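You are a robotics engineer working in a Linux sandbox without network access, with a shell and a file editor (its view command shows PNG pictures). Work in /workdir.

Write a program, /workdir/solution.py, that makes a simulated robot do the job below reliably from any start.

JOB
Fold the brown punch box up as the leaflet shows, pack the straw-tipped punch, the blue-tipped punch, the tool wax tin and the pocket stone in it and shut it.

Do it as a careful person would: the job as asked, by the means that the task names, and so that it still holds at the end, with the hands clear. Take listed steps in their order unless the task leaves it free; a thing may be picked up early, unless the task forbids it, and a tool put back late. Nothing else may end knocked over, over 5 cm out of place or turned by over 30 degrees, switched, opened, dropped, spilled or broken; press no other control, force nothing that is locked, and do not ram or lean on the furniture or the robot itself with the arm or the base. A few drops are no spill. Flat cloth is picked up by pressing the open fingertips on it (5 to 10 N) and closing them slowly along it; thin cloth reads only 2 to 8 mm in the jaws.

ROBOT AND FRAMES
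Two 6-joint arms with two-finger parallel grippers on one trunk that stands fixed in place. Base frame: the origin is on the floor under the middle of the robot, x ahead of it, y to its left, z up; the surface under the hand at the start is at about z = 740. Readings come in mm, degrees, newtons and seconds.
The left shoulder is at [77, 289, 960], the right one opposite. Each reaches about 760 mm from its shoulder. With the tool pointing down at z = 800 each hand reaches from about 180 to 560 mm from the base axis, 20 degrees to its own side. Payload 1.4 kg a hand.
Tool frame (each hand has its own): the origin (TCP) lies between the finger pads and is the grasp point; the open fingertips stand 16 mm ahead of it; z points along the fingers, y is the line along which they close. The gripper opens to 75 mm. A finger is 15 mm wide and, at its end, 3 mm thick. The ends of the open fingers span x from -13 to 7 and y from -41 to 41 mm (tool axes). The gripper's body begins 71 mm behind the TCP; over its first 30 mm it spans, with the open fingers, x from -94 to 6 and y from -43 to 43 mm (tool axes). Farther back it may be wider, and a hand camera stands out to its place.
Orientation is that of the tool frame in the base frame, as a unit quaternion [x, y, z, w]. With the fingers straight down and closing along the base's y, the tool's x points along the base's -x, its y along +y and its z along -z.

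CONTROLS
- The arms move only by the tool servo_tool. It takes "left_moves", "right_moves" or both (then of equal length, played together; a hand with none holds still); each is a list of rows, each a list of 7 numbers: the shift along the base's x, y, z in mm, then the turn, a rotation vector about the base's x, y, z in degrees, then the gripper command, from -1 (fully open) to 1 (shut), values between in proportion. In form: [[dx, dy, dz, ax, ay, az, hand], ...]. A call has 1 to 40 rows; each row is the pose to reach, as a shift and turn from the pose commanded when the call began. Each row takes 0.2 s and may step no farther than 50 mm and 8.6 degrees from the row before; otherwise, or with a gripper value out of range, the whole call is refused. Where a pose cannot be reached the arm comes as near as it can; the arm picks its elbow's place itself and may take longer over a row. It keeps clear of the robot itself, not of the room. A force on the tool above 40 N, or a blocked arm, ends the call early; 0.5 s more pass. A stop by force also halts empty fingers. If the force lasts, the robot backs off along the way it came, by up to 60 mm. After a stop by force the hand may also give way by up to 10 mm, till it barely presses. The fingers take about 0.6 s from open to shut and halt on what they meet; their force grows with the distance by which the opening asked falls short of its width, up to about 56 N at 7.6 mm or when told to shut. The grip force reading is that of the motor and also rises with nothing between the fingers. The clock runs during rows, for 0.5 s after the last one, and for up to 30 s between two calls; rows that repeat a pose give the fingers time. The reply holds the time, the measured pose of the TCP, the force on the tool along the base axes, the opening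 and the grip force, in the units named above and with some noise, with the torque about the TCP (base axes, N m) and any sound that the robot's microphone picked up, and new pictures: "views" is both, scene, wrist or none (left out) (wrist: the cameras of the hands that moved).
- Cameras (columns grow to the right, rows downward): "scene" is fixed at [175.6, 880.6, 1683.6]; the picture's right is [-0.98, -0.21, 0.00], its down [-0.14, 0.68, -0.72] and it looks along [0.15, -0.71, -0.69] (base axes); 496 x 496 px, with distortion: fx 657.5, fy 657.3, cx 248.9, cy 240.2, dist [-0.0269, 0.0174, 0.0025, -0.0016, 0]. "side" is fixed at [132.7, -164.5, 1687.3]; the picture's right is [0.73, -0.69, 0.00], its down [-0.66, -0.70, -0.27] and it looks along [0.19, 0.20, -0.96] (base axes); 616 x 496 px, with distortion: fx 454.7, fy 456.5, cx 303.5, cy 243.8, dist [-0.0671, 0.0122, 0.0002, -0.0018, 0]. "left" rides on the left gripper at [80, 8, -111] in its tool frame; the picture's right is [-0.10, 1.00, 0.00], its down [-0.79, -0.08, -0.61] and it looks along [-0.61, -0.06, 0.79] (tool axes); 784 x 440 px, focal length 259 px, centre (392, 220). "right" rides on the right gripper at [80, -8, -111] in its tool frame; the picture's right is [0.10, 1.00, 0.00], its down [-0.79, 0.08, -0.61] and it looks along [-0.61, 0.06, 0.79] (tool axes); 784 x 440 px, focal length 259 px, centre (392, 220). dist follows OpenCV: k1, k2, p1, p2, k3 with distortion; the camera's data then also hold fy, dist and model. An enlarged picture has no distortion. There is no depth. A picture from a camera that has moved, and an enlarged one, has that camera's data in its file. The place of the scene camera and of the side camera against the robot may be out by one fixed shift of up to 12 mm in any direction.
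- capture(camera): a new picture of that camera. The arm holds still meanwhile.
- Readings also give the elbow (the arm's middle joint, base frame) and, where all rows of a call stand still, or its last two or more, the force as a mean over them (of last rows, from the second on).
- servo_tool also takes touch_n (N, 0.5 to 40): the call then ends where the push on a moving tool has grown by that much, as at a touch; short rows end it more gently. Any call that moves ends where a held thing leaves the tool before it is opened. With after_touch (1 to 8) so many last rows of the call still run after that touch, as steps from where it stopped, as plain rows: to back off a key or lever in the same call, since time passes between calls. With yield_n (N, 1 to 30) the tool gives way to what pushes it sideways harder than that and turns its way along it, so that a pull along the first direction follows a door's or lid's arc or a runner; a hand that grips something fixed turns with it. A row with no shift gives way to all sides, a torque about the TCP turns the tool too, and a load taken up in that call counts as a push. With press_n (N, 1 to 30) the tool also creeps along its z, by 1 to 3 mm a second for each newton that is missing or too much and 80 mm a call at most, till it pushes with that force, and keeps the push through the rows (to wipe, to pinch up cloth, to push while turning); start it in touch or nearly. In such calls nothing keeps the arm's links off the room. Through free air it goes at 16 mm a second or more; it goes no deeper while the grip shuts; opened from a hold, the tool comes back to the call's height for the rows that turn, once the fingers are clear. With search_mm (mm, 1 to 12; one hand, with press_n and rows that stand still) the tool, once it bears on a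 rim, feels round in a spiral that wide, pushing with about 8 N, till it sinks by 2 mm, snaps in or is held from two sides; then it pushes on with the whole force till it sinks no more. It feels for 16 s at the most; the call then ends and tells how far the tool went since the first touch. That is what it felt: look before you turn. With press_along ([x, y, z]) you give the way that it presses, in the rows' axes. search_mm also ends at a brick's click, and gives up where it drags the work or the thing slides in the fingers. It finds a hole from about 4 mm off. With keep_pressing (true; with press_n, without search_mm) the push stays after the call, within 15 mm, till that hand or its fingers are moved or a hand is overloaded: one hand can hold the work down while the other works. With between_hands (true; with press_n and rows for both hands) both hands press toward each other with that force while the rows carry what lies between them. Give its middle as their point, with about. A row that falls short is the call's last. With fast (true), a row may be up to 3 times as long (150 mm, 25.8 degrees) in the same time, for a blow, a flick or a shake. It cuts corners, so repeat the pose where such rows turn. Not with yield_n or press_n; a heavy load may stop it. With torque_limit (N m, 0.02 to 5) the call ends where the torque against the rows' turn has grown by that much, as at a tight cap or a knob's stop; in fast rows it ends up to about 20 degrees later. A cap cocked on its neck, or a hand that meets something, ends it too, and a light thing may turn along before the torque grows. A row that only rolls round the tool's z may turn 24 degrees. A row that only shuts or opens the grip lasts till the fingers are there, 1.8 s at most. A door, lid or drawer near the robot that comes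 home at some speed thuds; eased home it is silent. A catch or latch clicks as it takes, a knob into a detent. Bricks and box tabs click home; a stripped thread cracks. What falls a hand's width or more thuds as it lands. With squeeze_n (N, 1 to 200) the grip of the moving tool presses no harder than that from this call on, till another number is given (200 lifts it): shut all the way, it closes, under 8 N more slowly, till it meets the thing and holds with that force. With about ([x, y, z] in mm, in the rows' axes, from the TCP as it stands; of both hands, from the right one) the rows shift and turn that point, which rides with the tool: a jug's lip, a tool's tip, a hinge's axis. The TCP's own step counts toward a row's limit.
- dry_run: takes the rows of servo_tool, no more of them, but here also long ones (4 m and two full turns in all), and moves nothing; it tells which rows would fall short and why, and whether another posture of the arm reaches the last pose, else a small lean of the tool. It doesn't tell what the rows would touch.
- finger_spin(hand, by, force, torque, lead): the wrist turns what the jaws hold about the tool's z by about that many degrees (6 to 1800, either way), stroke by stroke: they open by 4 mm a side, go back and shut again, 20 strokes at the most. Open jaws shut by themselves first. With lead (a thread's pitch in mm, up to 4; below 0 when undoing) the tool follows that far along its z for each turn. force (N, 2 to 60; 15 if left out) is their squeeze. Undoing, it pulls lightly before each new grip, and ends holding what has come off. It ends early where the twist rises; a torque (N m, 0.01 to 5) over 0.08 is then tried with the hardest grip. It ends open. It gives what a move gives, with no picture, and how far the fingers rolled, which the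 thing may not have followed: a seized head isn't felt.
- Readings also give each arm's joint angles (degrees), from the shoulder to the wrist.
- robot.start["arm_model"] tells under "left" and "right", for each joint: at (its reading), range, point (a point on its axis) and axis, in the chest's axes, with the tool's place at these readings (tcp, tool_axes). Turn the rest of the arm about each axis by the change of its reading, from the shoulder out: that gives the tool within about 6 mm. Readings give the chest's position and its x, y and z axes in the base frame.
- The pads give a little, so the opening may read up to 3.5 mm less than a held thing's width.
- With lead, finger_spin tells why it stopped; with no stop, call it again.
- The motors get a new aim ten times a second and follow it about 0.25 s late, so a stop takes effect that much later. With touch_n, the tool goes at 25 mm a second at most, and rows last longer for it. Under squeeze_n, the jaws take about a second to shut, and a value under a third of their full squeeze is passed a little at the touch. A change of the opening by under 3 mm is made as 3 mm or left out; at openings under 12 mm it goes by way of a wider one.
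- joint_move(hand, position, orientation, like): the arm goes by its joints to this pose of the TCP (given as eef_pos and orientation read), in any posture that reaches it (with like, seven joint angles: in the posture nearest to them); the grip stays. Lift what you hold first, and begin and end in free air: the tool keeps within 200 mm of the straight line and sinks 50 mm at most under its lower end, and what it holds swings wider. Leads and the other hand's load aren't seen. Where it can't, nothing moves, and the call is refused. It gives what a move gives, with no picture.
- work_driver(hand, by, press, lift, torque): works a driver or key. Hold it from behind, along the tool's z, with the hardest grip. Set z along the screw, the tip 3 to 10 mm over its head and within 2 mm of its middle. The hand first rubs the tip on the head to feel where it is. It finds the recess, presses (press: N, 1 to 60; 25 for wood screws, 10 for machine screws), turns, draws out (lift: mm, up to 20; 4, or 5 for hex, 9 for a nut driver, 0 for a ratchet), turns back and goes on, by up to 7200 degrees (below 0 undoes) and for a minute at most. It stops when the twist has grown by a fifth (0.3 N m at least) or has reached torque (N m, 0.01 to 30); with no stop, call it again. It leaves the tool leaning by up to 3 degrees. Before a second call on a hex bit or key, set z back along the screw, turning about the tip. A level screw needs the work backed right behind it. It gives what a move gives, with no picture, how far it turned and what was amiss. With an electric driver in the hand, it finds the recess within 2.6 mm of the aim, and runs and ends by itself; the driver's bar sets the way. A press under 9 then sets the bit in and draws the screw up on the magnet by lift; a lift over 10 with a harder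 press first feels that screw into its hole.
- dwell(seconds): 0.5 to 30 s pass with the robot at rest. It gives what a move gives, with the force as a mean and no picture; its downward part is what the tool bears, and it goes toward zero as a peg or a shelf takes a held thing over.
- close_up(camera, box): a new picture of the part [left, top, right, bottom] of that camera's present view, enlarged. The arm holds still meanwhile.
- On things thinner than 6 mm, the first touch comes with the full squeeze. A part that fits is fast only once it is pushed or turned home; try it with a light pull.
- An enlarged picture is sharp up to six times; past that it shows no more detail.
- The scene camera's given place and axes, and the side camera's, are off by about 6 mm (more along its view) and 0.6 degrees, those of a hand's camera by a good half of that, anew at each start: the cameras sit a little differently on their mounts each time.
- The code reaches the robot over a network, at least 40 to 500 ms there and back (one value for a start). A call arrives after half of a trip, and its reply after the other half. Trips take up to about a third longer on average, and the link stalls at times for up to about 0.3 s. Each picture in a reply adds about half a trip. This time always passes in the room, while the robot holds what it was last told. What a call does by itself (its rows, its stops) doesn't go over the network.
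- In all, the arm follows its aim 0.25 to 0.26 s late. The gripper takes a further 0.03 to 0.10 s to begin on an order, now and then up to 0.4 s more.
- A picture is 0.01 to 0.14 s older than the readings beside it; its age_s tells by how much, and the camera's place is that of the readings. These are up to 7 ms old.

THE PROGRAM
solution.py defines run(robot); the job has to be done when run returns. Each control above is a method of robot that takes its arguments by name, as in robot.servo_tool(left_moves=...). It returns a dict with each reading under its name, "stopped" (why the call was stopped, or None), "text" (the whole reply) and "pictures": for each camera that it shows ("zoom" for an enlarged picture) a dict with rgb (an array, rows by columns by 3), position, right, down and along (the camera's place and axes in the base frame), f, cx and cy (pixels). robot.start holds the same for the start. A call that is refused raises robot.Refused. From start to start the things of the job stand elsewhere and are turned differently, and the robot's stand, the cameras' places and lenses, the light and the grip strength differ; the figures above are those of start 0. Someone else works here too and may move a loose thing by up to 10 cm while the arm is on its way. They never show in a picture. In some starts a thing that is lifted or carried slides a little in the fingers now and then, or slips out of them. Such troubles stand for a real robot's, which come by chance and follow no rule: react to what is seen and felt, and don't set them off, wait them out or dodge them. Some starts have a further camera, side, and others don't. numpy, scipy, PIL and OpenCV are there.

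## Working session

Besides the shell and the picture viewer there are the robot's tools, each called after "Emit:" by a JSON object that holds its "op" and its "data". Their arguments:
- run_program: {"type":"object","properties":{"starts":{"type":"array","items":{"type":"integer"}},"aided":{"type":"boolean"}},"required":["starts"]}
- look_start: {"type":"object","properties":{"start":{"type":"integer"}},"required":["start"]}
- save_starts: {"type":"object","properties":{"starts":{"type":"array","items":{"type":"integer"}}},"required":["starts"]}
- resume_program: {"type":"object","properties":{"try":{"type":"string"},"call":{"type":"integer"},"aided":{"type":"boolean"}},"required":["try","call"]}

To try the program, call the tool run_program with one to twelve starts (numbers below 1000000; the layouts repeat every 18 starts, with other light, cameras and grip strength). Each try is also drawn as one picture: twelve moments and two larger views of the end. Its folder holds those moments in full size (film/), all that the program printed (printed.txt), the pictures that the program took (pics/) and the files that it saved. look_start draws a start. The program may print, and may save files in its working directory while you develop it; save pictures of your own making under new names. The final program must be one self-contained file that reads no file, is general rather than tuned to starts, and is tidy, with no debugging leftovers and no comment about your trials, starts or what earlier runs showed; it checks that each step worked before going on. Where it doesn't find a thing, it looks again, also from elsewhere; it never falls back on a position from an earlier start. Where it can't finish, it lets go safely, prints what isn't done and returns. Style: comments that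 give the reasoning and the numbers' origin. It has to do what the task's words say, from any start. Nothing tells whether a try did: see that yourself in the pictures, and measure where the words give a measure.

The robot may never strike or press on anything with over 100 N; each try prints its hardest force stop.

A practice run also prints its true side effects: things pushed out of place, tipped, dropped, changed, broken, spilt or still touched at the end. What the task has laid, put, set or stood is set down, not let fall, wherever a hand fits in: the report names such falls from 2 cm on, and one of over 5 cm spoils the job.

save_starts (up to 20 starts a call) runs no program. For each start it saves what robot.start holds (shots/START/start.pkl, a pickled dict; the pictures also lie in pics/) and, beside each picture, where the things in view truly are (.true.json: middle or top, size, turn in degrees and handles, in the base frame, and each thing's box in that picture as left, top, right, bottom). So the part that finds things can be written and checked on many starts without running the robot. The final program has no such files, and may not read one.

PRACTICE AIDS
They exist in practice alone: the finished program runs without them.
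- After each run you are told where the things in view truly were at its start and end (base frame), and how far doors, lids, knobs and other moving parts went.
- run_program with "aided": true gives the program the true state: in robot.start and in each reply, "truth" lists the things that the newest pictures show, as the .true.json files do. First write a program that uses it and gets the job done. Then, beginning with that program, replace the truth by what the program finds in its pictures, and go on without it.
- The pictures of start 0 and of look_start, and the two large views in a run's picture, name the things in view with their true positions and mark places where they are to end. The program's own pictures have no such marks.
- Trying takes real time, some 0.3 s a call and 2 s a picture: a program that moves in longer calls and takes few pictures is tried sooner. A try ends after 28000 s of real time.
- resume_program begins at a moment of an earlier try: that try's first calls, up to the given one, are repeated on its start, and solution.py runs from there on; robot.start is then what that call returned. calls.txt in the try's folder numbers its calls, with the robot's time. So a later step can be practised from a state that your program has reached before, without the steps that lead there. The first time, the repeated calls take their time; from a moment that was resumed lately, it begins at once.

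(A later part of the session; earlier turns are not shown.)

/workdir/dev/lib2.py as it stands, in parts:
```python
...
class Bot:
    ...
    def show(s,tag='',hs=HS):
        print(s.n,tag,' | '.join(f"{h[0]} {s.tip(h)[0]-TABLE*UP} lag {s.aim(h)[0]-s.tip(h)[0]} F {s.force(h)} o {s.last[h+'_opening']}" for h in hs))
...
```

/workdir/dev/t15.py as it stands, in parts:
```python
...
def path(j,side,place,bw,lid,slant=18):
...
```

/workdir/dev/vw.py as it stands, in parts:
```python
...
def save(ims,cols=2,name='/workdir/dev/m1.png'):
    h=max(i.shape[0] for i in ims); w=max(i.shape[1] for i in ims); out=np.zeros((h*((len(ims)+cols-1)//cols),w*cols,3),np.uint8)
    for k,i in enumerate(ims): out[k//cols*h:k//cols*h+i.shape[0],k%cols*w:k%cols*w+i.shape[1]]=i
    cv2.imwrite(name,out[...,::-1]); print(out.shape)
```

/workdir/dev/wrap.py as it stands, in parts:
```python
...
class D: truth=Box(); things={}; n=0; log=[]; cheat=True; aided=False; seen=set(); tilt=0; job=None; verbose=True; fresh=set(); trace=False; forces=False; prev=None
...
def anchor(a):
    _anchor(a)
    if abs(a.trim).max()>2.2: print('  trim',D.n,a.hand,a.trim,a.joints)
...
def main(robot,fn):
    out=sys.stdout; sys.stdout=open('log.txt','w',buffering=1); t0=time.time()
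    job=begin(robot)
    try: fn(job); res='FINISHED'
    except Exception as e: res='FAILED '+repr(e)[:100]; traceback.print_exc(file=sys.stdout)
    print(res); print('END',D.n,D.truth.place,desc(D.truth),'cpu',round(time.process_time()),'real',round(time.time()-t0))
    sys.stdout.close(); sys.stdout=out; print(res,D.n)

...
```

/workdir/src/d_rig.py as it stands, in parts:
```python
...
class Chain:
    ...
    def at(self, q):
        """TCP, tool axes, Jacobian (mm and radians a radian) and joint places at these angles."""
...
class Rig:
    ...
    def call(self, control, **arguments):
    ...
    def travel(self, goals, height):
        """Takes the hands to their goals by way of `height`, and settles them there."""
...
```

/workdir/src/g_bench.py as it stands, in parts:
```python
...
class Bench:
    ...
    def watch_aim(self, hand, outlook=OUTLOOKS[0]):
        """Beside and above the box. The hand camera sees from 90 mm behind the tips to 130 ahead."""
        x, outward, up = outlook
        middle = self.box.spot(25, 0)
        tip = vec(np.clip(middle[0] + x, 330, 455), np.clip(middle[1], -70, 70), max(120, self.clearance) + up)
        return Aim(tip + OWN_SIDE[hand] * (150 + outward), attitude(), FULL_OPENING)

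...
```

```bash
cd /workdir; cat src/i_fold.py; cat dev/wrap.py
```

```text
from h_carry import *
# ----------------------------------------------------------------------------------------------
# Folding. A crease is elastic for 15 degrees, and past that keeps about 0.6 of its bend, so a
# panel that is to stand square by itself is bent to about 160 degrees.
# ----------------------------------------------------------------------------------------------
# Where the front's creases spring back to if the tabs have not taken.
FRONT = {"front wall": 52, "wall top": 56, "inner wall": 57}


class Folder(Carrier):
    def hold_front(self):
        self.pinch("right", lambda: self.box.spot(-60.6, 0, 20), attitude(self.box.yaw - 90), 34)

    def hold_side(self):
        axes = attitude(self.box.yaw, 90 - self.angle("right side"), self.box.crease("right side")[1])
        self.pinch("right", lambda: self.box.point("right side", 0, -100), axes, squeeze=25)

    def move_box(self, place):
        """Slides the box to a place, by whatever it offers to hold at this stage."""
        def shift(attempt):
            if self.angle("right side") < 20:
                return self.drag()
            self.stand_by("left")
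            if self.locked:
                self.hold_front()
            else:
                self.hold_side()
            self.slide("right", *[stop for stop in TRAY_ROUTE if self.box.yaw + 10 < stop[2] < place[2] - 10 and not self.locked], place)
            self.let_go("right")

        # A half raised side offers no hold, so that side is finished where the box lies.
        if not 20 <= self.angle("right side") < 70:
            self.persist("moving the box", shift, lambda: self.is_at(place), tries=10)

    def pry(self, hand, name):
        """A flat panel leaves no gap for a finger. One fingertip pushes 12 N against its cut edge
        and lifts it by friction past the elastic range, which leaves it some 6 mm off the table."""
        arm, holder, length, push, lift = self.arms[hand], self.arms[OTHER[hand]], 44.5, 12, 5.5
        crease, out = self.box.crease(name)
        self.over(hand, at_height(crease + out * (length + 12), 30), facing(out))
        self.glance(hand)
        crease, hold = at_height(self.box.crease(name)[0], 0), holder.aim.force
        self.rig.move({hand: [Aim(crease + out * (length + 10) + UP), Aim(crease + out * (length + 10), force=-2 * UP),
                              Aim(crease + out * (length + 3)), Aim(force=-2 * UP - push * out)],
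                       holder.hand: [Aim(), Aim(), Aim(), Aim(force=hold + 0.6 * push * out)]}, pace=8)
        start = arm.tip

        def aim(angle, force):
            return Aim(crease + 3 * out + length * arc(out, angle), force=force * arc(out, angle + 90) - push * arc(out, angle))

        self.expect(name, 9, 0, 30)
        self.rig.go(hand, aim(0, 0), aim(4, 0.5 * lift), aim(10, 0.9 * lift), pace=2)
        last = None
        for _ in range(14):
            reach, height = length - (start - arm.tip) @ out, arm.tip[2] - start[2] - 1
            angle = heading((reach, height))
            if angle > 26 or np.hypot(reach, height) < length - 15:
                break
            # The lift is trimmed so that the edge rises 3 degrees a step.
            lift += 0 if last is None else np.clip(0.22 * (3 - angle + last), -0.5, 0.6)
            last = angle
            self.rig.go(hand, aim(angle + 4, lift), pace=1.5)
        self.rig.call("dwell", seconds=2)
        self.rig.move({hand: [Aim(at_height(crease + out * (length + 20), arm.tip[2] + 3), force=ZERO)],
                       holder.hand: [Aim(force=hold)]}, pace=12)

    def scoop(self, hand, name, radius, lift):
        """With the fingertip under a panel's edge, raises the panel to 38 degrees."""
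        crease, out = self.box.crease(name)
        self.rig.go(hand, *[Aim(at_height(crease, 0) + radius * arc(out, angle),
                                force=share * lift * arc(out, angle + 90) - inward * arc(out, angle))
                            for angle, inward, share in ((12, 2.5, 0.7), (25, 2, 1), (38, 1, 1))], pace=max(4, radius / 10))

    def raise_side(self, side, attempt):
        """The box's left side is on the robot's left here, so the hand of that name works it."""
        name, hand, holder = side + " side", side, OTHER[side]
        arm, radius, top = self.arms[hand], 35, 159 + 3 * attempt
        self.move_box(FOR_SIDES)
        self.pin(holder, 0, -12 * OWN_SIDE[side][1], 35, 18)
        if self.angle(name) < 5:
            self.pry(hand, name)
        crease, out = self.box.crease(name)

        def aim(angle, gap, force):
            lean = np.interp(angle, [40, 90, 150], [52, 35, 15])
            return Aim(crease + radius * arc(out, angle) + gap * arc(out, angle - 90), facing(out, lean),
                       force=force * arc(out, angle + 90))

        foot, first = at_height(crease, 2.5), max(55, self.angle(name))
        self.rig.travel({hand: Aim(foot + 66 * out + 22 * UP, facing(out, 52), 0)}, 30 if self.unsure else self.clearance)
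        if self.angle(name) < 35:
            # A fingertip that catches only the very edge would slip off later, but it widens the gap.
            for _ in range(2):
                self.rig.go(hand, Aim(foot + 56 * out, force=ZERO), Aim(foot + 36.5 * out, force=-1.5 * out), pace=6)
                well_under = (arm.tip - foot) @ out < 41.5
                self.scoop(hand, name, 36.5, 5)
                if well_under:
                    break
            self.expect(name, 42, 0, 60)
            self.glance(hand)
            if self.angle(name) < 20:
                raise Trouble("the finger did not get under the side")
        self.expect(name, 94, 10, 115)
        # Past the upright the ears catch on the flat walls and are bent backward.
        for end in ("front", "back"):
            self.expect(f"{side} {end} ear", -39, -65, 5)
        force = 4.5
        for angle in [*np.arange(first, top, 15), *[top] * 6]:
            gap = np.interp(angle, [100, 150], [4, 1.5])
            self.rig.go(hand, aim(angle, gap, force), pace=6)
            reached = wrap(heading(((arm.tip - crease) @ out, (arm.tip - crease)[2])) - 90) + 90 + np.degrees(gap / radius)
            if reached > top - 1.5:
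                break
            force = np.clip(force + 0.3 * radius * np.radians(angle - reached), 2.7, 16)
        self.rig.call("dwell", seconds=3)
        self.rig.go(hand, *[aim(angle, 4, 0) for angle in np.arange(top - 5, 55, -12)], pace=10)
        self.rig.go(hand, Aim(at_height(crease + 50 * out, 90)))
        self.unpin(holder)

    def push_ear(self, hand, name, top, force):
        """A fingertip on the ear's outside leads it round the corner."""
        out = self.box.crease(PANELS[name][0])[1]
        along = self.box.rear * PANELS[name][2][0]
        sense = np.sign(np.cross(along, -out)[2])
        # The hand starts leaning off the box; on the far side less outward, to stay within reach.
        toward = unit(along + out * (0.62 if out[0] > 0 else 1))

        def aim(angle, gap, push=0, up=0):
            corner = self.box.spot(PANELS[name][1][0], np.sign(PANELS[name][1][1]) * 76.5)
            yaw, azimuth = self.along_panel(hand, corner, heading(along), sense * 90)
            normal = arc(along, angle + 90, -out)
            tip = corner + 37 * arc(along, angle, -out) - gap * normal + (np.interp(angle, [30, 70], [14, 27]) + up) * UP
            yaw = np.clip(yaw + sense * angle, azimuth - 98, azimuth + 98)
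            return Aim(tip, attitude(yaw, np.interp(angle, [60, 110], [22, 3]), toward), 0, push * normal)

        first = self.angle(name) - 10
        self.rig.travel({hand: aim(first, 16, up=50)}, self.clearance)
        self.glance(hand)
        self.rig.go(hand, aim(first, 16), pace=15)
        self.expect(PANELS[name][0], 88, 70, 100)
        self.expect(name, 0.58 * top, 0, 115)
        self.rig.go(hand, *[aim(angle, 4, force) for angle in np.linspace(first, top, 16)], pace=8)
        self.rig.call("dwell", seconds=2)
        self.rig.go(hand, *[aim(angle, 8) for angle in np.linspace(top, 70, 6)], aim(70, 8, up=60), pace=10)

    def fold_ears(self, end, attempt):
        """One hand folds the two ears of an end while the other holds the far end down."""
        hand, u, top, force = ("left", -80, 160, 2.0) if end == "back" else ("right", 80, 145, 1.6)
        self.move_box(FOR_FRONT)
        self.pin(OTHER[hand], u, 0, 25, 14)
        for name in self.open_ears(end):
            self.push_ear(hand, name, top + 5 * attempt, force + 0.4 * attempt)
        self.unpin(OTHER[hand])

    def open_ears(self, end):
        """The front wall pushes its ears home as it rises; the back ones must leave room for the wings."""
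        return [name for name in (f"right {end} ear", f"left {end} ear") if self.angle(name) < (83 if end == "back" else 70)]

    def sides_square(self):
        return self.squared and min(self.angle("left side"), self.angle("right side")) > 84

    def square_sides(self, attempt):
        """Folding the ears eases the sides outward, which lifts the ears into the wall top's way."""
        self.move_box(FOR_FRONT)
        self.pin("left", 8, 0, 28, 16, 14)
        for name in ("left side", "right side"):
            crease, out = self.box.crease(name)
            place = crease - 20 * self.box.rear
            # The finger's straight edge or its flat meets the card; the camera keeps off the left wrist.
            axes = attitude(0 if out[0] > 0 else -53, 15, unit(0.7 * out - self.box.rear))
            outside = place + (24 + WALL * max(0, np.cos(np.radians(self.angle(name))))) * out
            self.over("right", at_height(outside, 70), axes)
            self.expect(name, 90, 30, 105)
            self.rig.go("right", Aim(at_height(outside, 30)), pace=12)
            self.rig.go("right", Aim(at_height(place + 6 * out, 30)), Aim(force=-(3.3 + attempt) * out), pace=6, hold=3)
            self.rig.go("right", Aim(at_height(place + 25 * out, 30), force=ZERO), Aim(at_height(place + 25 * out, 80)), pace=15)
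        self.squared = True
        self.unpin("left")

    def get_under_front(self):
        """The left hand tips the box up by its near side, so the right finger can slip under."""
        rear, lean = self.box.rear, 52
        self.over("right", self.box.spot(-185, 0, 25), facing(-rear, lean))
        out = self.box.crease("left side")[1]
        axes = attitude(wrap(self.box.yaw, 360) - 180, 90 - self.angle("left side"), out)
        self.pinch("left", lambda: self.box.point("left side", -10, 100), axes, squeeze=40)
        grip, pivot, tilt = self.arms["left"].aim, self.box.spot(264, 0), turn(np.cross(UP, rear) * 4)
        self.rig.go("left", Aim(pivot + tilt @ (grip.tip - pivot), tilt @ grip.axes), pace=8, hold=2)
        self.rig.go("right", Aim(self.box.spot(-172, 0, 5)), Aim(self.box.spot(-146, 0, 5)), pace=8)
        self.rig.go("left", Aim(grip.tip + 3 * UP, grip.axes), pace=8)
        self.let_go("left")

    def roll_front(self):
        """One finger raises the front wall by the inner wall's outside and leads that over the top,
        while the other finger comes down behind."""
        out = -self.box.rear

        def lead(wall, top, inner, lean, opening, force, gap=3, inward=0):
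            box = self.box.bent({"front wall": wall, "wall top": top, "inner wall": inner})
            tip = box.point("inner wall", -145, 0, -gap) + arc(out, -lean) * (opening / 2 + 1.5 * (opening > 0))
            return Aim(tip, facing(out, lean), opening, force * box.inward("inner wall") - inward * out)

        if self.angle("front wall") < 20:
            self.get_under_front()
            self.expect("front wall", 5, 0, 30)
            self.pin("left", 12, 0, 32, 16, 14)
            self.scoop("right", "front wall", 82, 2.6)
        else:
            self.pin("left", 12, 0, 32, 16, 14)
            start = lead(*(self.angle(name) for name in FRONT), 48, 0, 0, gap=25)
            self.over("right", start.tip, start.axes)
        for name, angle in FRONT.items():
            self.expect(name, angle, 0, angle + 10)
        self.rig.go("right", lead(45, 6, 6, 48, 0, 2.6), lead(55, 6, 6, 42, 21, 2.6), lead(65, 6, 6, 38, 42, 2.6),
                    lead(90, 6, 6, 35, 42, 3), pace=6)
        self.rig.go("right", lead(90, 25, 12, 32, 42, 4), lead(90, 50, 12, 28, 42, 4, inward=1),
                    lead(90, 78, 12, 22, 42, 4, gap=2, inward=2), pace=6, hold=3)

    def lock_front(self, attempt):
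        """Leaflet steps 4 and 5. With a finger on each side of the rolled wall, the jaws close it."""
        self.move_box(FOR_FRONT)
        rig, out = self.rig, -self.box.rear

        def astride(u, height, lean, opening, down, inward):
            tip = self.box.spot(u, 0, height) - arc(out, -lean) * opening / 2
            return Aim(tip, facing(out, lean), opening, -down * UP - inward * out)

        if self.angle("wall top") + self.angle("inner wall") < 60:
            self.roll_front()
        else:
            # An earlier attempt has sprung half open again; the outer finger pushes it upright.
            self.pin("left", 12, 0, 32, 16, 14)
            start = astride(-105, 30, 35, 42, 0, 0)
            self.over("right", start.tip + 20 * UP, start.axes, 42)
            rig.go("right", start, astride(-87, 30, 35, 42, 0, 1), astride(-76, 34, 28, 42, 1, 4), astride(-65.5, 36, 20, 42, 3, 5), pace=5)
        for height, lean, opening, down in ((32, 12, 39, 7), (28, 4, 36, 9), (24, 0, 36, 9)):
            rig.go("right", astride(-65.5, height, lean, opening, down, 3), pace=4, hold=3)
        rig.jaws("right", 36)
        self.held.add("right")
        rig.go("right", Aim(self.box.spot(-53.5, 0, 18), opening=24, force=-2 * UP - 2 * out),
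               Aim(self.box.spot(-60.6, 0, 18), opening=0, force=-2 * UP), pace=3, hold=5)
        if not 5 < self.arms["right"].opening < 18:
            raise Trouble("the jaws did not close the doubled wall")
        self.click_tabs()
        self.unpin("left")

    def click_tabs(self):
        """The full squeeze has brought the tabs over their slots. The jaws now ease off and stroke
        down the doubled wall: the table bears the outer wall, so friction drags the inner one home."""
        rig, arm = self.rig, self.arms["right"]
        for squeeze in (12, 8, 16, 11):
            rig.jaws("right", 0, squeeze, rows=8)
            rig.go("right", Aim(force=-14 * UP), Aim(self.box.spot(-60.6, 0, 12), force=-(squeeze + 10) * UP), pace=1, hold=5)
            rig.go("right", Aim(arm.tip, force=ZERO), hold=2)
            if self.locked:
                break
            rig.jaws("right", 22)
            rig.go("right", Aim(self.box.spot(-60.6, 0, 18)), pace=5, hold=2)
            rig.jaws("right", 0, rows=6)
        self.let_go("right")

    def raise_back(self, attempt):
        """The right hand tips the box so that the left finger can slip under the lid. The finger
        then walks in toward the back wall as both rise."""
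        rig = self.rig
        self.hold_front()
        self.slide("right", FOR_BACK)
        rig.go("right", Aim(force=-12 * UP))
        rear, grip = self.box.rear, self.arms["right"].aim
        self.over("left", self.box.spot(290, 0, 35), facing(rear, 55))
        self.glance("left")

        def aim(wall, lid, u, force, gap=3.5, lean=55):
            box, name = self.box.bent({"back wall": wall, "lid": lid}), "lid" if u > 109 else "back wall"
            return Aim(box.point(name, u, 0, -gap), facing(rear, lean), 0, force * box.inward(name))

        self.expect("back wall", 42, 0, 70)
        self.expect("lid", 7, 0, 30)
        pivot, tilt = self.box.spot(-65, 0), turn(np.cross(rear, UP) * 11)
        rig.go("right", Aim(force=ZERO), Aim(pivot + tilt @ (grip.tip - pivot) + 12 * UP, tilt @ grip.axes), pace=10, hold=3)
        rig.go("left", Aim(self.box.spot(279, 0, 8)), Aim(self.box.spot(242, 0, 8)), aim(10, 2, 243, 0), pace=10)
        rig.go("right", Aim(grip.tip, grip.axes), Aim(force=-12 * UP), pace=10)
        rig.go("left", aim(25, 6, 240, 0.8), aim(40, 12, 235, 1), aim(55, 22, 220, 1.3), aim(70, 22, 180, 2),
               aim(80, 20, 140, 3), aim(88, 16, 112, 5), aim(90, 16, 100, 7.5), pace=11, hold=4)
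        rig.go("left", aim(90, 16, 100, 0, 20, 60), aim(90, 0, 105, 0, 130, 62), pace=12)
        rig.go("left", Aim(self.arms["left"].aim.tip + 30 * rear + 150 * UP, facing(rear, 30)))
        self.let_go("right")

    def fold_wing(self, side, attempt):
        """The left hand takes the wing from the lid's end and rolls it over its crease."""
        name, sign, top = side + " wing", OWN_SIDE[side][1], 168 + 3 * attempt
        self.hold_front()
        self.slide("right", FOR_WING[side])
        self.rig.go("right", Aim(force=-12 * UP))

        def aim(angle, back=0):
            # The fingers slant 18 degrees off the crease, which keeps the gripper clear of the lid.
            box = self.box.bent({name: angle})
            R = box.frame(name)[0]
            along, outward = R[:, 0], R[:, 1] * sign
            x, z = arc(-outward, 18, along), -arc(along, 18, outward)
            return Aim(box.point(name, 192, sign * 99) - back * z, np.c_[x, np.cross(z, x), z])

        first = self.angle(name)
        self.pinch("left", lambda: aim(first).tip, aim(first).axes, 40, 200)
        self.expect(name, 86, 0, 110)
        self.rig.go("left", *map(aim, np.linspace(first, top, 19)), pace=8, hold=4)
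        self.rig.go("left", *map(aim, np.linspace(top, 92, 7)), pace=8, hold=2)
        self.let_go("left", 22)
        self.let_go("right")

    def fold_flap(self, attempt):
        """The right hand takes the flap from above and turns it over toward the box."""
        self.move_box(FOR_FLAP)
        self.stand_by("left", 180)
        rear, slope = self.box.rear, self.angle("back wall") + self.angle("lid")

        def aim(angle):
            return Aim(self.box.crease("flap")[0] + 13 * arc(rear, angle), facing(rear, 90 - angle))

        self.pinch("right", lambda: self.box.point("flap", 241, 0) + 6 * rear, facing(rear, -3), 50, 30)
        self.expect("back wall", 35, 20, 60)
        self.expect("flap", 56, 0, 90)
        top = slope + 108 + 8 * attempt
        self.rig.go("right", *map(aim, np.linspace(93, top, 9)), pace=8, hold=4)
        self.rig.go("right", *map(aim, np.linspace(top, slope + 60, 5)), pace=8)
        self.let_go("right", 30)

    def fold(self):
        for side in ("right", "left"):
            self.persist(f"raising the {side} side", partial(self.raise_side, side), lambda: self.angle(side + " side") > 85, 6)
        for end in ("back", "front"):
            self.persist(f"folding the {end} ears", partial(self.fold_ears, end), lambda: not self.open_ears(end))
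        self.persist("squaring the sides", self.square_sides, self.sides_square)
        self.persist("locking the front wall", self.lock_front, lambda: self.locked)
        self.persist("raising the back wall", self.raise_back, lambda: self.angle("back wall") > 30)
        for side in HANDS:
            self.persist(f"folding the {side} wing", partial(self.fold_wing, side), lambda: self.angle(side + " wing") > 78)
        self.persist("folding the flap", self.fold_flap, lambda: self.angle("flap") > 45)


"""Development harness: logs against the truth, saves views, and pickles the job for resuming."""
import sys,os,pickle,glob,time,traceback; sys.path[:0]=[os.path.dirname(os.path.abspath(__file__))] if os.path.exists(os.path.dirname(os.path.abspath(__file__))+'/j_job.py') else ['/workdir/src']
import j_job,g_bench,d_rig,h_carry
from j_job import *
np.set_printoptions(suppress=True,linewidth=200,precision=1)
ALIAS={'lid flap':'flap','left lid wing':'left wing','right lid wing':'right wing'}
class D: truth=Box(); things={}; n=0; log=[]; cheat=True; aided=False; seen=set(); tilt=0; job=None; verbose=True; fresh=set(); trace=False; forces=False; prev=None
def short(n): return ''.join(w[0] for w in n.split())
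def read(r):
    if r.get('truth'): D.fresh=set()
    for t in r.get('truth') or []:
        D.aided=True; n=t['name'].replace('brown punch box','').strip(); n=ALIAS.get(n,n)
        if n=='': D.truth=Box(np.array(t['centre'],float),wrap(t['yaw']+90),D.truth.angles); D.tilt=t['tilt']; D.fresh.add('base')
        elif n in NAMES: D.truth.angles[n]=t['now']; D.fresh.add(n)
        elif 'centre' in t: D.things[n]=t
def desc(b): return ' '.join(f'{short(n)}={a:.0f}' for n,a in b.angles.items() if abs(a)>.6)
_call=Rig.call
class Spy:
    def __init__(s,r): s.r=r; s.start=r.start; s.Refused=r.Refused
    def __getattr__(s,name):
        def f(**k):
            r=getattr(s.r,name)(**k); D.n+=1; read(r); D.last=r
            if 'left_eef_pos' in r: D.servo=r
            ex=[l for l in r['text'].split('\n') if l and not l.startswith(('left_','right_','chest','time','stop')) and 'joints allow' not in l and 'picture' not in l and '.png' not in l and l!='taken' and 'times;' not in l]
            if ex or r.get('stopped'): print('  !!',D.n,name,str(ex)[:260],r.get('stopped'))
            if D.forces and name=='servo_tool':
                fr=sys._getframe(1)
                while fr.f_code.co_filename.endswith('d_rig.py'): fr=fr.f_back
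                print('    f',D.n,fr.f_code.co_name,fr.f_lineno,len(k.get('right_moves') or k.get('left_moves')),np.array(r['left_wrist_force']),np.array(r['right_wrist_force']),'o',r['right_opening'],'g',r['right_gripper_force'],np.array(r['right_eef_pos']),(r['stopped'] or '')[:20])
            if D.trace and name=='servo_tool':
                read(s.r.capture(camera=D.trace if isinstance(D.trace,str) else 'side')); D.n+=1
                fr=sys._getframe(1); 
                while fr.f_code.co_filename.endswith('d_rig.py'): fr=fr.f_back
                now=dict(D.truth.angles); pl=D.truth.place; pv=D.prev or ({k:0 for k in now},pl*0); ch=' '.join(f'{short(k)}={a:.0f}' for k,a in now.items() if abs(a-pv[0][k])>1.5)
                if ch or abs(wrap(pl-pv[1])).max()>1.5: print('    ~',D.n,fr.f_code.co_name,fr.f_lineno,pl if abs(wrap(pl-pv[1])).max()>1.5 else '',ch); D.prev=(now,pl)
            return r
        return f
def key(r): return np.array([r['time_s'],r['left_eef_pos'][0],r['right_eef_pos'][0]])
def mark(job,tag):
    job.rig.call('dwell',seconds=.5); rb=job.rig.robot; job.rig.robot=None
    pickle.dump((job,D.truth,D.things,D.n),open('/workdir/dev/state2/%.1f_%.1f_%.1f.pkl'%tuple(key(D.last)),'wb')); job.rig.robot=rb; print('MARK',tag,'call',D.n,'t',D.last['time_s'])
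def begin(robot):
    robot=Spy(robot)
    if robot.start['time_s']>0:
        f=min(glob.glob('/workdir/dev/state2/*.pkl'),key=lambda f:abs(np.array(os.path.basename(f)[:-4].split('_'),float)-key(robot.start)).sum())
        job,D.truth,D.things,D.n=pickle.load(open(f,'rb')); job.rig.robot=robot; D.aided='truth' in robot.start
        job.rig.fixed_cameras=[n for n in job.rig.table_colours if n not in HANDS]
        for a in job.arms.values(): a.asked=getattr(a,'asked',a.aim.opening); a.trim=getattr(a,'trim',np.zeros(6))
        if abs(np.array(os.path.basename(f)[:-4].split('_'),float)-key(robot.start)).sum()>.5:
            print('NO EXACT STATE',f)
            for a in job.arms.values(): a.read(robot.start); a.sliding*=0; a.anchor()
            job.rig.call('capture',camera='scene'); job.rig.call('capture',camera='right'); job.box=Box(D.truth.centre-job.off,D.truth.yaw,D.truth.angles); job.unsure={}
    else: job=Job(robot); read(robot.start)
    D.job=job; return job
_anchor=Arm.anchor
def anchor(a):
    _anchor(a)
    if abs(a.trim).max()>2.2: print('  trim',D.n,a.hand,a.trim,a.joints)
Arm.anchor=anchor
import i_fold
_scoop=i_fold.Folder.scoop
def scoop(self,hand,name,radius,lift):
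    c,out=self.box.crease(name); t=self.arms[hand].tip-c; _scoop(self,hand,name,radius,lift); u=self.arms[hand].tip-c
    print('  scoop',D.n,name,f'{t@out:.1f} {t[2]:.1f} -> r {np.hypot(u@out,u[2]):.1f}')
i_fold.Folder.scoop=scoop
def tips(job,tag=''):
    print('   ',D.n,tag,' | '.join(f"{h[0]} {a.tip} lag {a.aim.tip-a.tip} o {a.opening}" for h,a in job.arms.items()))
def T(job,tag='',h='right'):
    job.rig.call('capture',camera=h); print('    T',D.n,tag,D.truth.place,desc(D.truth))
def zoom(job,cam='side',half=130,P=None):
    if not hasattr(job,'cams'): return
    v=job.cams[cam]; P=job.box.centre+20*UP if P is None else P; c=v.project(P); h=half*v.focal[0]/np.linalg.norm(P-v.place); H,W=v.shape; hx=h*W/H; c=np.clip(c,[hx,h],[W-hx,H-h])
    job.rig.call('close_up',camera=cam,box=[int(c[0]-hx),int(c[1]-h),int(c[0]+hx),int(c[1]+h)]); print('    Z',D.n,desc(D.truth))
_measure=Bench.measure
def measure(self,views,reach=0):
    before,unsure=self.box,dict(self.unsure); raw=[(v.rgb,v.place.copy(),v.axes.copy(),v.table) for v in views]; t0=time.process_time()
    ok=_measure(self,views,reach); n,sh=agreement(views,self.box); who=sys._getframe(2).f_code.co_name+'/'+sys._getframe(1).f_code.co_name
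    s=f'  {D.n} {who} {"ok" if ok else "FAIL"} n{n} {sh:.2f}'+(' R' if reach else '')
    if D.aided:
        tr=D.truth; err={k:self.box.angles[k]-tr.angles[k] for k in NAMES[1:]}; d=wrap(self.box.place-tr.place)
        s+=f' d{d} '+' '.join(f'{short(k)}={tr.angles[k]:.0f}{err[k]:+.0f}' for k in err if k in unsure or abs(err[k])>4)
        with open('views.pkl','ab') as f: pickle.dump((D.n,raw,before,unsure,Box(tr.centre,tr.yaw,tr.angles),who),f)
        if D.cheat and (not ok or abs(d).max()>15): self.box=Box(tr.centre-getattr(self,'off',ZERO),tr.yaw,tr.angles); self.unsure={}; ok=True; s+=' CHEAT POSE'
        elif D.cheat:
            bad={k:tr.angles[k] for k in err if abs(err[k])>8}
            if bad: self.box=self.box.bent(bad); s+=' CHEAT'
    else:
        s+=f' {self.box.place} '+' '.join(f'{short(k)}={self.box.angles[k]:.0f}' for k in unsure)
        with open('views.pkl','ab') as f: pickle.dump((D.n,raw,before,unsure,self.box,who),f)
    print(s); return ok
Bench.measure=measure
_persist=Bench.persist
def persist(self,what,act,done,tries=4):
    def act2(attempt): mark(self,f'{what} #{attempt}'); act(attempt)
    return _persist(self,what,act2,done,tries)
Bench.persist=persist
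_cal=Bench.calibrate
def calibrate(self):
    self.cams={}
    for n,p in self.rig.robot.start['pictures'].items():
        v=View(p); v.shape=v.rgb.shape[:2]; v.rgb=v.red=v.warm=v.light=v.shade=v.clear=None; self.cams[n]=v
    V=_cal(self); print('CAL',len(V),self.box.place,wrap(self.box.place-D.truth.place),*(a.errors[:6] for a in self.arms.values()))
    self.off=D.truth.centre-self.box.centre; return V
Bench.calibrate=calibrate
_carry=Carrier.carry
def carry(self,thing,hand,places,*a):
    t=D.things.get(thing.name); print('  carry',D.n,thing.name,hand,thing.centre,f'{thing.yaw:.0f}',t and (t['centre'],t['yaw']),'->',places[:1]); return _carry(self,thing,hand,places,*a)
Carrier.carry=carry
_sight=Carrier.sight
def sight(self,thing,views,floor=0.0):
    with open('sights.pkl','ab') as f: pickle.dump((D.n,[(v.rgb,v.place.copy(),v.axes.copy(),v.table) for v in views[:3]],thing.name,floor,D.things.get(thing.name)),f)
    sc=max(spot_thing(v,thing,floor)[0] for v in views[:3]); ok=_sight(self,thing,views,floor); t=D.things.get(thing.name)
    if len(views)<4: print('  sight',D.n,sys._getframe(1).f_code.co_name,thing.name[:6],ok,f'{sc:.2f}',(thing.centre+self.off+TABLE_TOP-t['centre'])[:2] if t and ok else thing.centre)
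    return ok
Carrier.sight=sight
def main(robot,fn):
    out=sys.stdout; sys.stdout=open('log.txt','w',buffering=1); t0=time.time()
    job=begin(robot)
    try: fn(job); res='FINISHED'
    except Exception as e: res='FAILED '+repr(e)[:100]; traceback.print_exc(file=sys.stdout)
    print(res); print('END',D.n,D.truth.place,desc(D.truth),'cpu',round(time.process_time()),'real',round(time.time()-t0))
    sys.stdout.close(); sys.stdout=out; print(res,D.n)

def F(job,tag='',h='right'):
    job.rig.call('capture',camera=h); a=D.truth.angles; arm=job.arms[h]; loc=(arm.tip+job.off*[1,1,0]-D.truth.centre*[1,1,0])@turn(UP*D.truth.yaw)
    print(f"    F {D.n} {tag}: fw {a['front wall']:.1f} wt {a['wall top']:.1f} iw {a['inner wall']:.1f} sum {a['wall top']+a['inner wall']:.1f} box",D.truth.place,'tilt',D.tilt,'tip',loc,'o',arm.opening,'gf',D.servo[h+'_gripper_force'],'F',np.array(D.servo[h+'_wrist_force']),'clicks',job.rig.clicks)
```

```bash
cd /workdir; grep -n 'packing the straw-tipped punch #0' runs/089_start41/log.txt; awk '/packing the straw-tipped punch #0/{f=1} f' runs/089_start41/log.txt | cut -c1-260 | head -70; head -30 runs/089_start41/log.txt | cut -c1-220; ls runs/089_start41 runs/089_start41/pics | head -30
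```

```text
90:MARK packing the straw-tipped punch #0 call 473 t 1132.4
MARK packing the straw-tipped punch #0 call 473 t 1132.4
MARK moving the box #0 call 474 t 1133.9
  477 pinch/glance ok n211 0.93 d[-5.5  7.4  0.9] 
  488 persist/look ok n608 0.88 d[-5.3  5.5  0.9] 
  carry 490 straw-tipped punch left [579.6 215.5   9.5] -270 ([586.0, 209.0, 749.0], 89.0) -> [(array([412.7, -35.6,   3. ]), np.float64(119.88928875483313))]
  !! 491 servo_tool [] stopped in row 21 (left hand): the force on the tool passed its limit at 40 N (the readings are from after the stop); the commanded pose is now the measured one
packing the straw-tipped punch: stopped in row 21 (left hand): the force on the tool passed its limit at 40 N (the readings are from after the stop); the commanded pose is now the measured one; trying again
  499 persist/look ok n615 0.87 d[-5.8  7.   0.8] 
MARK packing the straw-tipped punch #1 call 500 t 1191.9
  sight 503 find straw- True 0.01 [-2.1  8.2]
  carry 505 straw-tipped punch left [578.9 225.1   9.5] -274 ([586.0, 209.0, 749.0], 89.0) -> [(array([412.2, -34.1,   3. ]), np.float64(119.80400543201429))]
  sight 509 stays straw- True 0.64 [-1.1 -3. ]
  sight 513 stays straw- True 0.61 [-1.  -2.4]
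  521 carry/glance FAIL n1 0.00 d[ 89.2 156.   19.8] 
  trim 522 left [ 0.1  2.  -4.6  1.2  0.5 -0. ] [ 14.6  69.7  39.   65.5  89.2 -73.9]
  trim 523 left [ 0.2  1.7 -3.5  0.5  0.4  0. ] [ 14.7  71.7  34.3  67.8  89.6 -73.8]
packing the straw-tipped punch: the box is not where it was; trying again
  trim 533 left [ 0.   0.2  2.5 -2.   0.1 -0. ] [27.3 36.  63.3 74.9 89.6 29. ]
  537 persist/look FAIL n3 0.00 d[ 89.2 156.   19.8] 
  537 persist/look ok n417 0.94 R d[-4.   5.1  1.1] 
MARK packing the straw-tipped punch #2 call 538 t 1268.6
MARK moving the box #0 call 539 t 1270.1
  542 pinch/glance ok n167 0.90 d[-2.1  7.   0.7] 
  553 persist/look ok n594 0.87 d[-6.3  6.   1.2] 
  trim 554 left [-0.1  0.3  1.8 -2.3  0.  -0.1] [27.2 35.4 66.8 73.6 89.3 28.9]
  sight 558 find straw- True 0.02 [-1.2  0.9]
  carry 559 straw-tipped punch left [577.8 220.9   9.5] 87 ([584.0, 212.0, 749.0], 88.0) -> [(array([411.5, -33.9,   3. ]), np.float64(120.19634612785401))]
  trim 560 left [ 0.1 -0.3  1.7 -2.3 -0.   0.2] [ 14.3  65.4  39.3  68.8  90.  -77.4]
  sight 563 stays straw- True 0.64 [-0.7 -2.4]
  trim 564 left [ 0.1  3.5 -4.2  1.5  0.2  0.1] [ 14.6  72.   33.4  69.2  89.6 -74.5]
  trim 565 left [-0.1  2.8 -4.9  1.2  0.1  0. ] [ 14.6  75.4  29.9  72.   89.6 -74.3]
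  !! 566 servo_tool [] stopped in row 2 (left hand): the force on the tool passed its limit at 40 N (the readings are from after the stop); the commanded pose is now the measured one
packing the straw-tipped punch: stopped in row 2 (left hand): the force on the tool passed its limit at 40 N (the readings are from after the stop); the commanded pose is now the measured one; trying again
  trim 571 left [-0.2 -1.2  3.9 -2.5 -0.9 -0.3] [27.5 36.4 64.  75.2 90.3 29.2]
  trim 572 left [-0.4 -0.9  2.8 -2.2 -1.5 -0.6] [27.4 34.8 69.  72.6 90.  29.2]
  trim 573 left [-0.3 -0.7  3.3 -2.1 -1.2 -0.3] [27.1 34.9 67.4 72.6 89.  28.7]
  575 persist/look ok n599 0.87 d[-5.9  6.6  1.3] 
MARK packing the straw-tipped punch #3 call 576 t 1345.5
  trim 577 left [-0.3 -1.1  3.6 -2.5 -1.2 -0.2] [27.1 35.6 67.7 73.  89.4 28.7]
  trim 578 left [-0.2 -1.2  3.3 -2.4 -1.2 -0.3] [27.1 35.2 68.2 72.6 89.4 29. ]
  trim 579 left [-0.2 -1.   3.2 -2.1 -1.4 -0.5] [27.2 35.  68.1 72.4 89.6 28.9]
  sight 581 find straw- True 0.09 [-2.5  1.2]
  carry 583 straw-tipped punch left [576.6 221.2   9.5] 87 ([584.0, 212.0, 749.0], 88.0) -> [(array([411.9, -33.3,   3. ]), np.float64(120.34417555298307))]
  sight 587 stays straw- True 0.63 [-1.6 -5.2]
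  trim 588 left [ 0.1  2.8 -3.4  2.3  0.4  0.2] [ 14.9  72.6  33.3  69.3  89.5 -74.5]
  trim 589 left [ 0.1  2.9 -1.4  1.8  0.3  0.1] [ 14.9  74.2  28.1  71.7  89.6 -74.5]
  sight 591 stays straw- True 0.56 [ 11.7 -11.8]
  599 carry/glance FAIL n0 0.00 d[ 78.1 166.6  15.3] 
packing the straw-tipped punch: the box is not where it was; trying again
  trim 611 left [-0.3 -1.2  3.6 -2.7 -1.2 -0.3] [27.6 36.3 63.4 76.  91.4 29.5]
  trim 612 left [-0.4 -1.2  3.2 -2.4 -1.4 -0.6] [27.3 35.1 68.3 72.4 89.6 29. ]
  614 persist/look FAIL n5 0.01 d[ 78.1 166.6  15.3] 
  614 persist/look ok n434 0.93 R d[-2.1  4.   1.7] 
MARK packing the straw-tipped punch #4 call 615 t 1424.7
MARK moving the box #0 call 616 t 1426.1
  trim 617 left [-0.4 -0.6  2.6 -2.1 -1.2 -0.2] [23.4 14.  98.3 63.5 89.1 24.7]
  trim 618 left [-0.4 -0.4  2.4 -2.1 -1.3 -0.4] [23.4 14.3 97.8 63.8 89.6 25.2]
  621 pinch/glance ok n172 0.87 d[-1.6  7.3  1.3] 
  trim 628 left [-0.5 -0.5  2.7 -1.8 -1.3 -0.5] [26.9 35.2 68.2 71.9 89.3 28.5]
  trim 629 left [-0.4 -0.9  3.4 -2.5 -1.2 -0.6] [26.8 35.5 67.8 72.9 89.3 28.5]
  631 persist/look ok n621 0.88 d[-6.   5.9  0.9] 
  trim 632 left [-0.2 -0.9  2.9 -2.4 -1.2 -0.4] [26.8 35.4 68.  72.8 89.4 28.5]
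  trim 633 left [-0.3 -1.   3.4 -2.5 -1.4 -0.4] [27.3 35.4 66.9 73.1 89.6 28.8]
  trim 634 left [-0.4 -1.   3.2 -2.4 -1.3 -0.4] [27.1 35.4 67.7 72.8 89.3 28.7]
  sight 636 find straw- False 0.00 [590.7 208.2   9.5]
  sight 638 find straw- True 0.56 [ 11.8 -19.7]
  carry 640 straw-tipped punch left [602.8 192.2   9.5] 89 ([596.0, 204.0, 749.0], 87.0) -> [(array([412.9, -33.2,   3. ]), np.float64(119.90746127929066))]
  trim 641 left [-0.2 -5.3 13.5 -7.5 -0.4 -0.3] [ 7.  71.2 25.4 72.  88.2 97.4]
  trim 642 left [-0.1 -3.8  8.4 -6.8 -0.4 -0.2] [ 7.1 65.3 40.9 66.2 89.1 97.4]
  trim 643 left [-0.1 -4.  10.9 -7.1 -0.3 -0.1] [ 7.1 67.1 33.2 67.1 89.1 97.4]
CAL 21 [ 503.  -140.   146.2] [-5.   8.   1.2] [-0.7 -0.  -0.4  4.3  0.7 -2.5] [ 0.6  0.4  0.2 -2.2 -0.5 -1.6]
  carry 36 blue-tipped punch left [539.4 101.8   8.5] 214 ([547.0, 95.0, 748.0], -145.0) -> [(array([530., 245.,   0.]), 90)]
  sight 40 stays blue-t True 0.69 [3.6 0.9]
  sight 43 stays blue-t True 0.70 [1.  1.8]
  sight 55 clear_bench blue-t True 0.67 [-5.7  1.5]
  carry 58 pocket stone right [ 439.7 -362.2    8. ] 69 ([440.0, -368.0, 748.0], 64.0) -> [(array([ 440., -390.,    0.]), 0)]
  sight 60 stays pocket True 0.70 [ 4.1 -1.3]
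  sight 63 stays pocket True 0.70 [ 4.5 -0.7]
  sight 74 clear_bench pocket True 0.70 [4.8 0.3]
  carry 75 straw-tipped punch left [401.3  88.1   9.5] 13 ([411.0, 84.0, 749.0], 12.0) -> [(array([580., 215.,   0.]), 90)]
  sight 78 stays straw- True 0.67 [-4.9 -2.9]
  sight 81 stays straw- True 0.70 [-4.9 -3.1]
  sight 94 clear_bench straw- True 0.36 [-1.4 -1.5]
  99 do/look ok n461 0.95 d[-5.2  8.6  1.2] 
MARK raising the right side #0 call 100 t 210.0
MARK moving the box #0 call 101 t 211.5
  105 drag/glance ok n183 0.92 d[-5.1  9.4  1.4] 
  117 persist/look ok n430 0.96 d[-5.2  5.8  0.5] 
MARK moving the box #1 call 118 t 258.7
  122 drag/glance ok n202 0.91 d[-4.   4.9  0.7] 
  131 persist/look ok n517 0.94 d[-7.1  4.9  0.8] 
MARK moving the box #2 call 132 t 295.9
  136 drag/glance ok n183 0.98 d[-7.9  5.3  1.1] 
  145 persist/look ok n511 0.95 d[-8.5  6.   1.6] 
MARK moving the box #3 call 146 t 331.4
  149 drag/glance ok n164 0.96 d[-5.2  5.1  1.8] 
  159 persist/look ok n419 0.97 d[-9.3  5.6  0.7] 
  161 pin/glance ok n165 0.82 d[-10.3   4.8   0.6] 
  164 pry/glance ok n117 0.93 d[-8.7  6.4  0.7] 
  scoop 176 right side 43.9 -1.1 -> r 42.8
runs/089_start41:
calls.txt
film
film.png
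log.txt
pics
printed.txt
sights.pkl
solution.py
views.pkl

runs/089_start41/pics:
000_left.json
000_left.png
000_right.json
000_right.png
000_scene.json
000_scene.png
000_side.json
000_side.png
003_left.json
003_left.png
004_right.json
004_right.png
007_left.json
007_left.png
008_right.json
008_right.png
011_left.json
011_left.png
```

```bash
cd /workdir; sed -n '505,525p' runs/089_start41/calls.txt | cut -c1-250; ls runs/089_start41/pics | grep -E '^(50|51|52|53)' | grep png; cat runs/089_start41/printed.txt | tail -5
```

```text
505 1200.0 s servo_tool
506 1205.5 s servo_tool
507 1207.1 s servo_tool
508 1208.6 s servo_tool
509 1209.1 s capture
510 1211.3 s servo_tool
511 1212.9 s servo_tool
512 1214.4 s servo_tool
513 1214.9 s capture
514 1216.9 s servo_tool
515 1220.2 s servo_tool
516 1221.9 s servo_tool
517 1226.5 s servo_tool
518 1229.7 s servo_tool
519 1231.2 s servo_tool
520 1232.7 s servo_tool
521 1233.1 s capture
522 1237.5 s servo_tool
523 1238.9 s servo_tool
524 1240.3 s servo_tool
525 1241.9 s servo_tool
500_right.png
509_left.png
510_right.png
515_right.png
527_left.png
528_right.png
533_right.png
FAILED Unfinished('packing the straw-tipped punch') 684
```

```bash
cd /workdir; ls runs/089_start41/pics | grep png | tr '\n' ' ' | cut -c1-2500; cat > /tmp/show.py <<'E'
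import sys,pickle; sys.path[:0]=['/workdir/src']
from j_job import *
from PIL import Image
def load(f):
    out=[]
    with open(f,'rb') as h:
        while True:
            try: out.append(pickle.load(h))
            except EOFError: return out
run=sys.argv[1]; ns=[int(a) for a in sys.argv[2:]]
V=load(f'/workdir/runs/{run}/views.pkl'); S=load(f'/workdir/runs/{run}/sights.pkl')
ims=[]
for n in ns:
    for v in V+S:
        if v[0]==n:
            ims+=[r[0] for r in v[1] if r[0].shape[1]==784]; break
while len(ims)%2: ims.append(ims[0]*0)
Image.fromarray(np.vstack([np.hstack(ims[i:i+2]) for i in range(0,len(ims),2)]).astype(np.uint8)).save('/tmp/show.png')
E
cp /tmp/show.py dev/show.py; python3 dev/show.py 089_start41 499 513 521 537
```

```text
000_left.png 000_right.png 000_scene.png 000_side.png 003_left.png 004_right.png 007_left.png 008_right.png 011_left.png 012_right.png 015_left.png 016_right.png 019_left.png 020_right.png 023_left.png 024_right.png 027_left.png 028_right.png 031_left.png 032_right.png 035_left.png 036_right.png 039_left.png 040_right.png 043_left.png 044_right.png 053_left.png 057_left.png 072_left.png 079_right.png 082_right.png 095_right.png 100_left.png 103_left.png 119_left.png 124_left.png 125_right.png 132_right.png 145_left.png 146_right.png 152_right.png 161_left.png 162_right.png 168_right.png 177_left.png 178_right.png 183_right.png 193_left.png 194_right.png 196_left.png 199_right.png 216_right.png 238_left.png 239_right.png 242_right.png 247_left.png 262_left.png 283_left.png 284_right.png 291_right.png 300_left.png 301_right.png 304_right.png 309_left.png 316_left.png 323_left.png 324_right.png 328_left.png 331_right.png 339_right.png 348_left.png 349_right.png 354_left.png 369_left.png 370_right.png 376_left.png 389_left.png 409_left.png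 410_right.png 415_right.png 422_left.png 435_left.png 436_right.png 439_right.png 446_left.png 461_left.png 462_right.png 466_right.png 475_left.png 491_left.png 492_right.png 500_right.png 509_left.png 510_right.png 515_right.png 527_left.png 528_right.png 533_right.png 543_left.png 544_right.png 555_left.png 556_right.png 559_left.png 560_right.png 566_left.png 570_left.png 578_left.png 594_left.png 595_right.png 600_right.png 610_left.png 611_right.png 616_left.png 617_right.png 622_left.png 633_left.png 634_right.png 639_left.png 640_right.png 646_left.png 650_left.png 659_left.png 673_left.png 674_right.png 681_right.png 691_left.png 692_right.png 696_left.png 697_right.png 698_scene.png 699_side.png 705_left.png 709_left.png 713_left.png 721_left.png 722_right.png 725_left.png 726_right.png 731_left.png 736_left.png 745_left.png 746_right.png 
```

View /tmp/show.png

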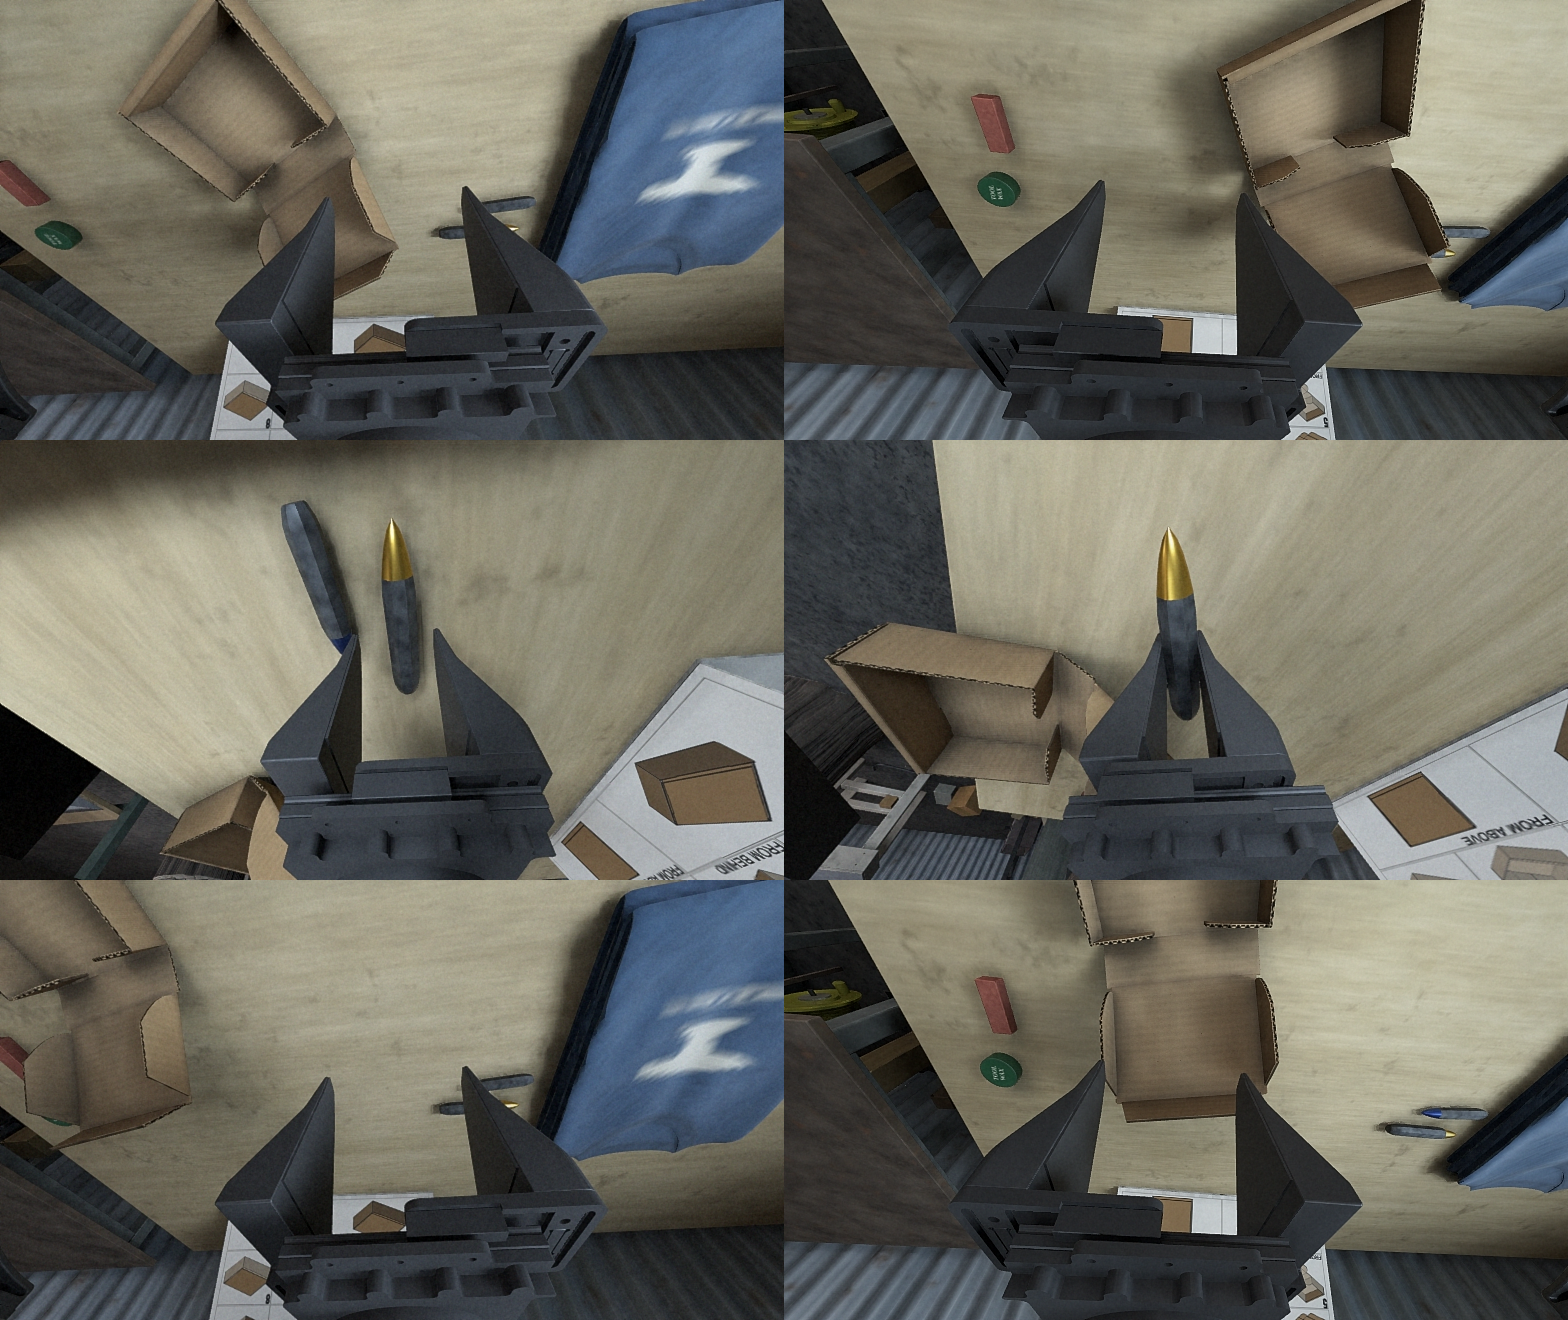

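```bash
cd /workdir; cat > solution.py <<'E'
import sys; sys.path[:0]=['/workdir/dev']
from wrap import *
D.cheat=False
def f(job):
    rig=job.rig
    for h in HANDS:
        a=job.arms[h]; print(h,'trim',a.trim,'cmd-j',a.commanded-a.joints, a.told.at(a.commanded)[0]-a.told.at(a.joints)[0])
        r=rig.call('dry_run',**{h+'_moves':[[0,0,0,0,0,0,-1]]}); print(r['text'])
        for k in range(2):
            tcp,R=a.told.at(a.joints)[:2]; q=a.joints; t=D.servo['time_s'] if hasattr(D,'servo') else 0
            r=rig.call('joint_move',hand=h,position=(tcp+TABLE_TOP).tolist(),orientation=Rotation.from_matrix(R).as_quat().tolist())
            print(r['text'][:100], r['time_s']-t); a.commanded=q; a.sliding*=0; a.anchor(); print(h,'after',a.trim,a.told.at(a.commanded)[0]-a.told.at(a.joints)[0])
        for o in OUTLOOKS[:3]:
            rig.travel({h:job.watch_aim(h,o)},150); print(h,'trim',a.trim, a.told.at(a.commanded)[0]-a.told.at(a.joints)[0])
def run(robot): main(robot,f)
E
```

```text
(no output)
```

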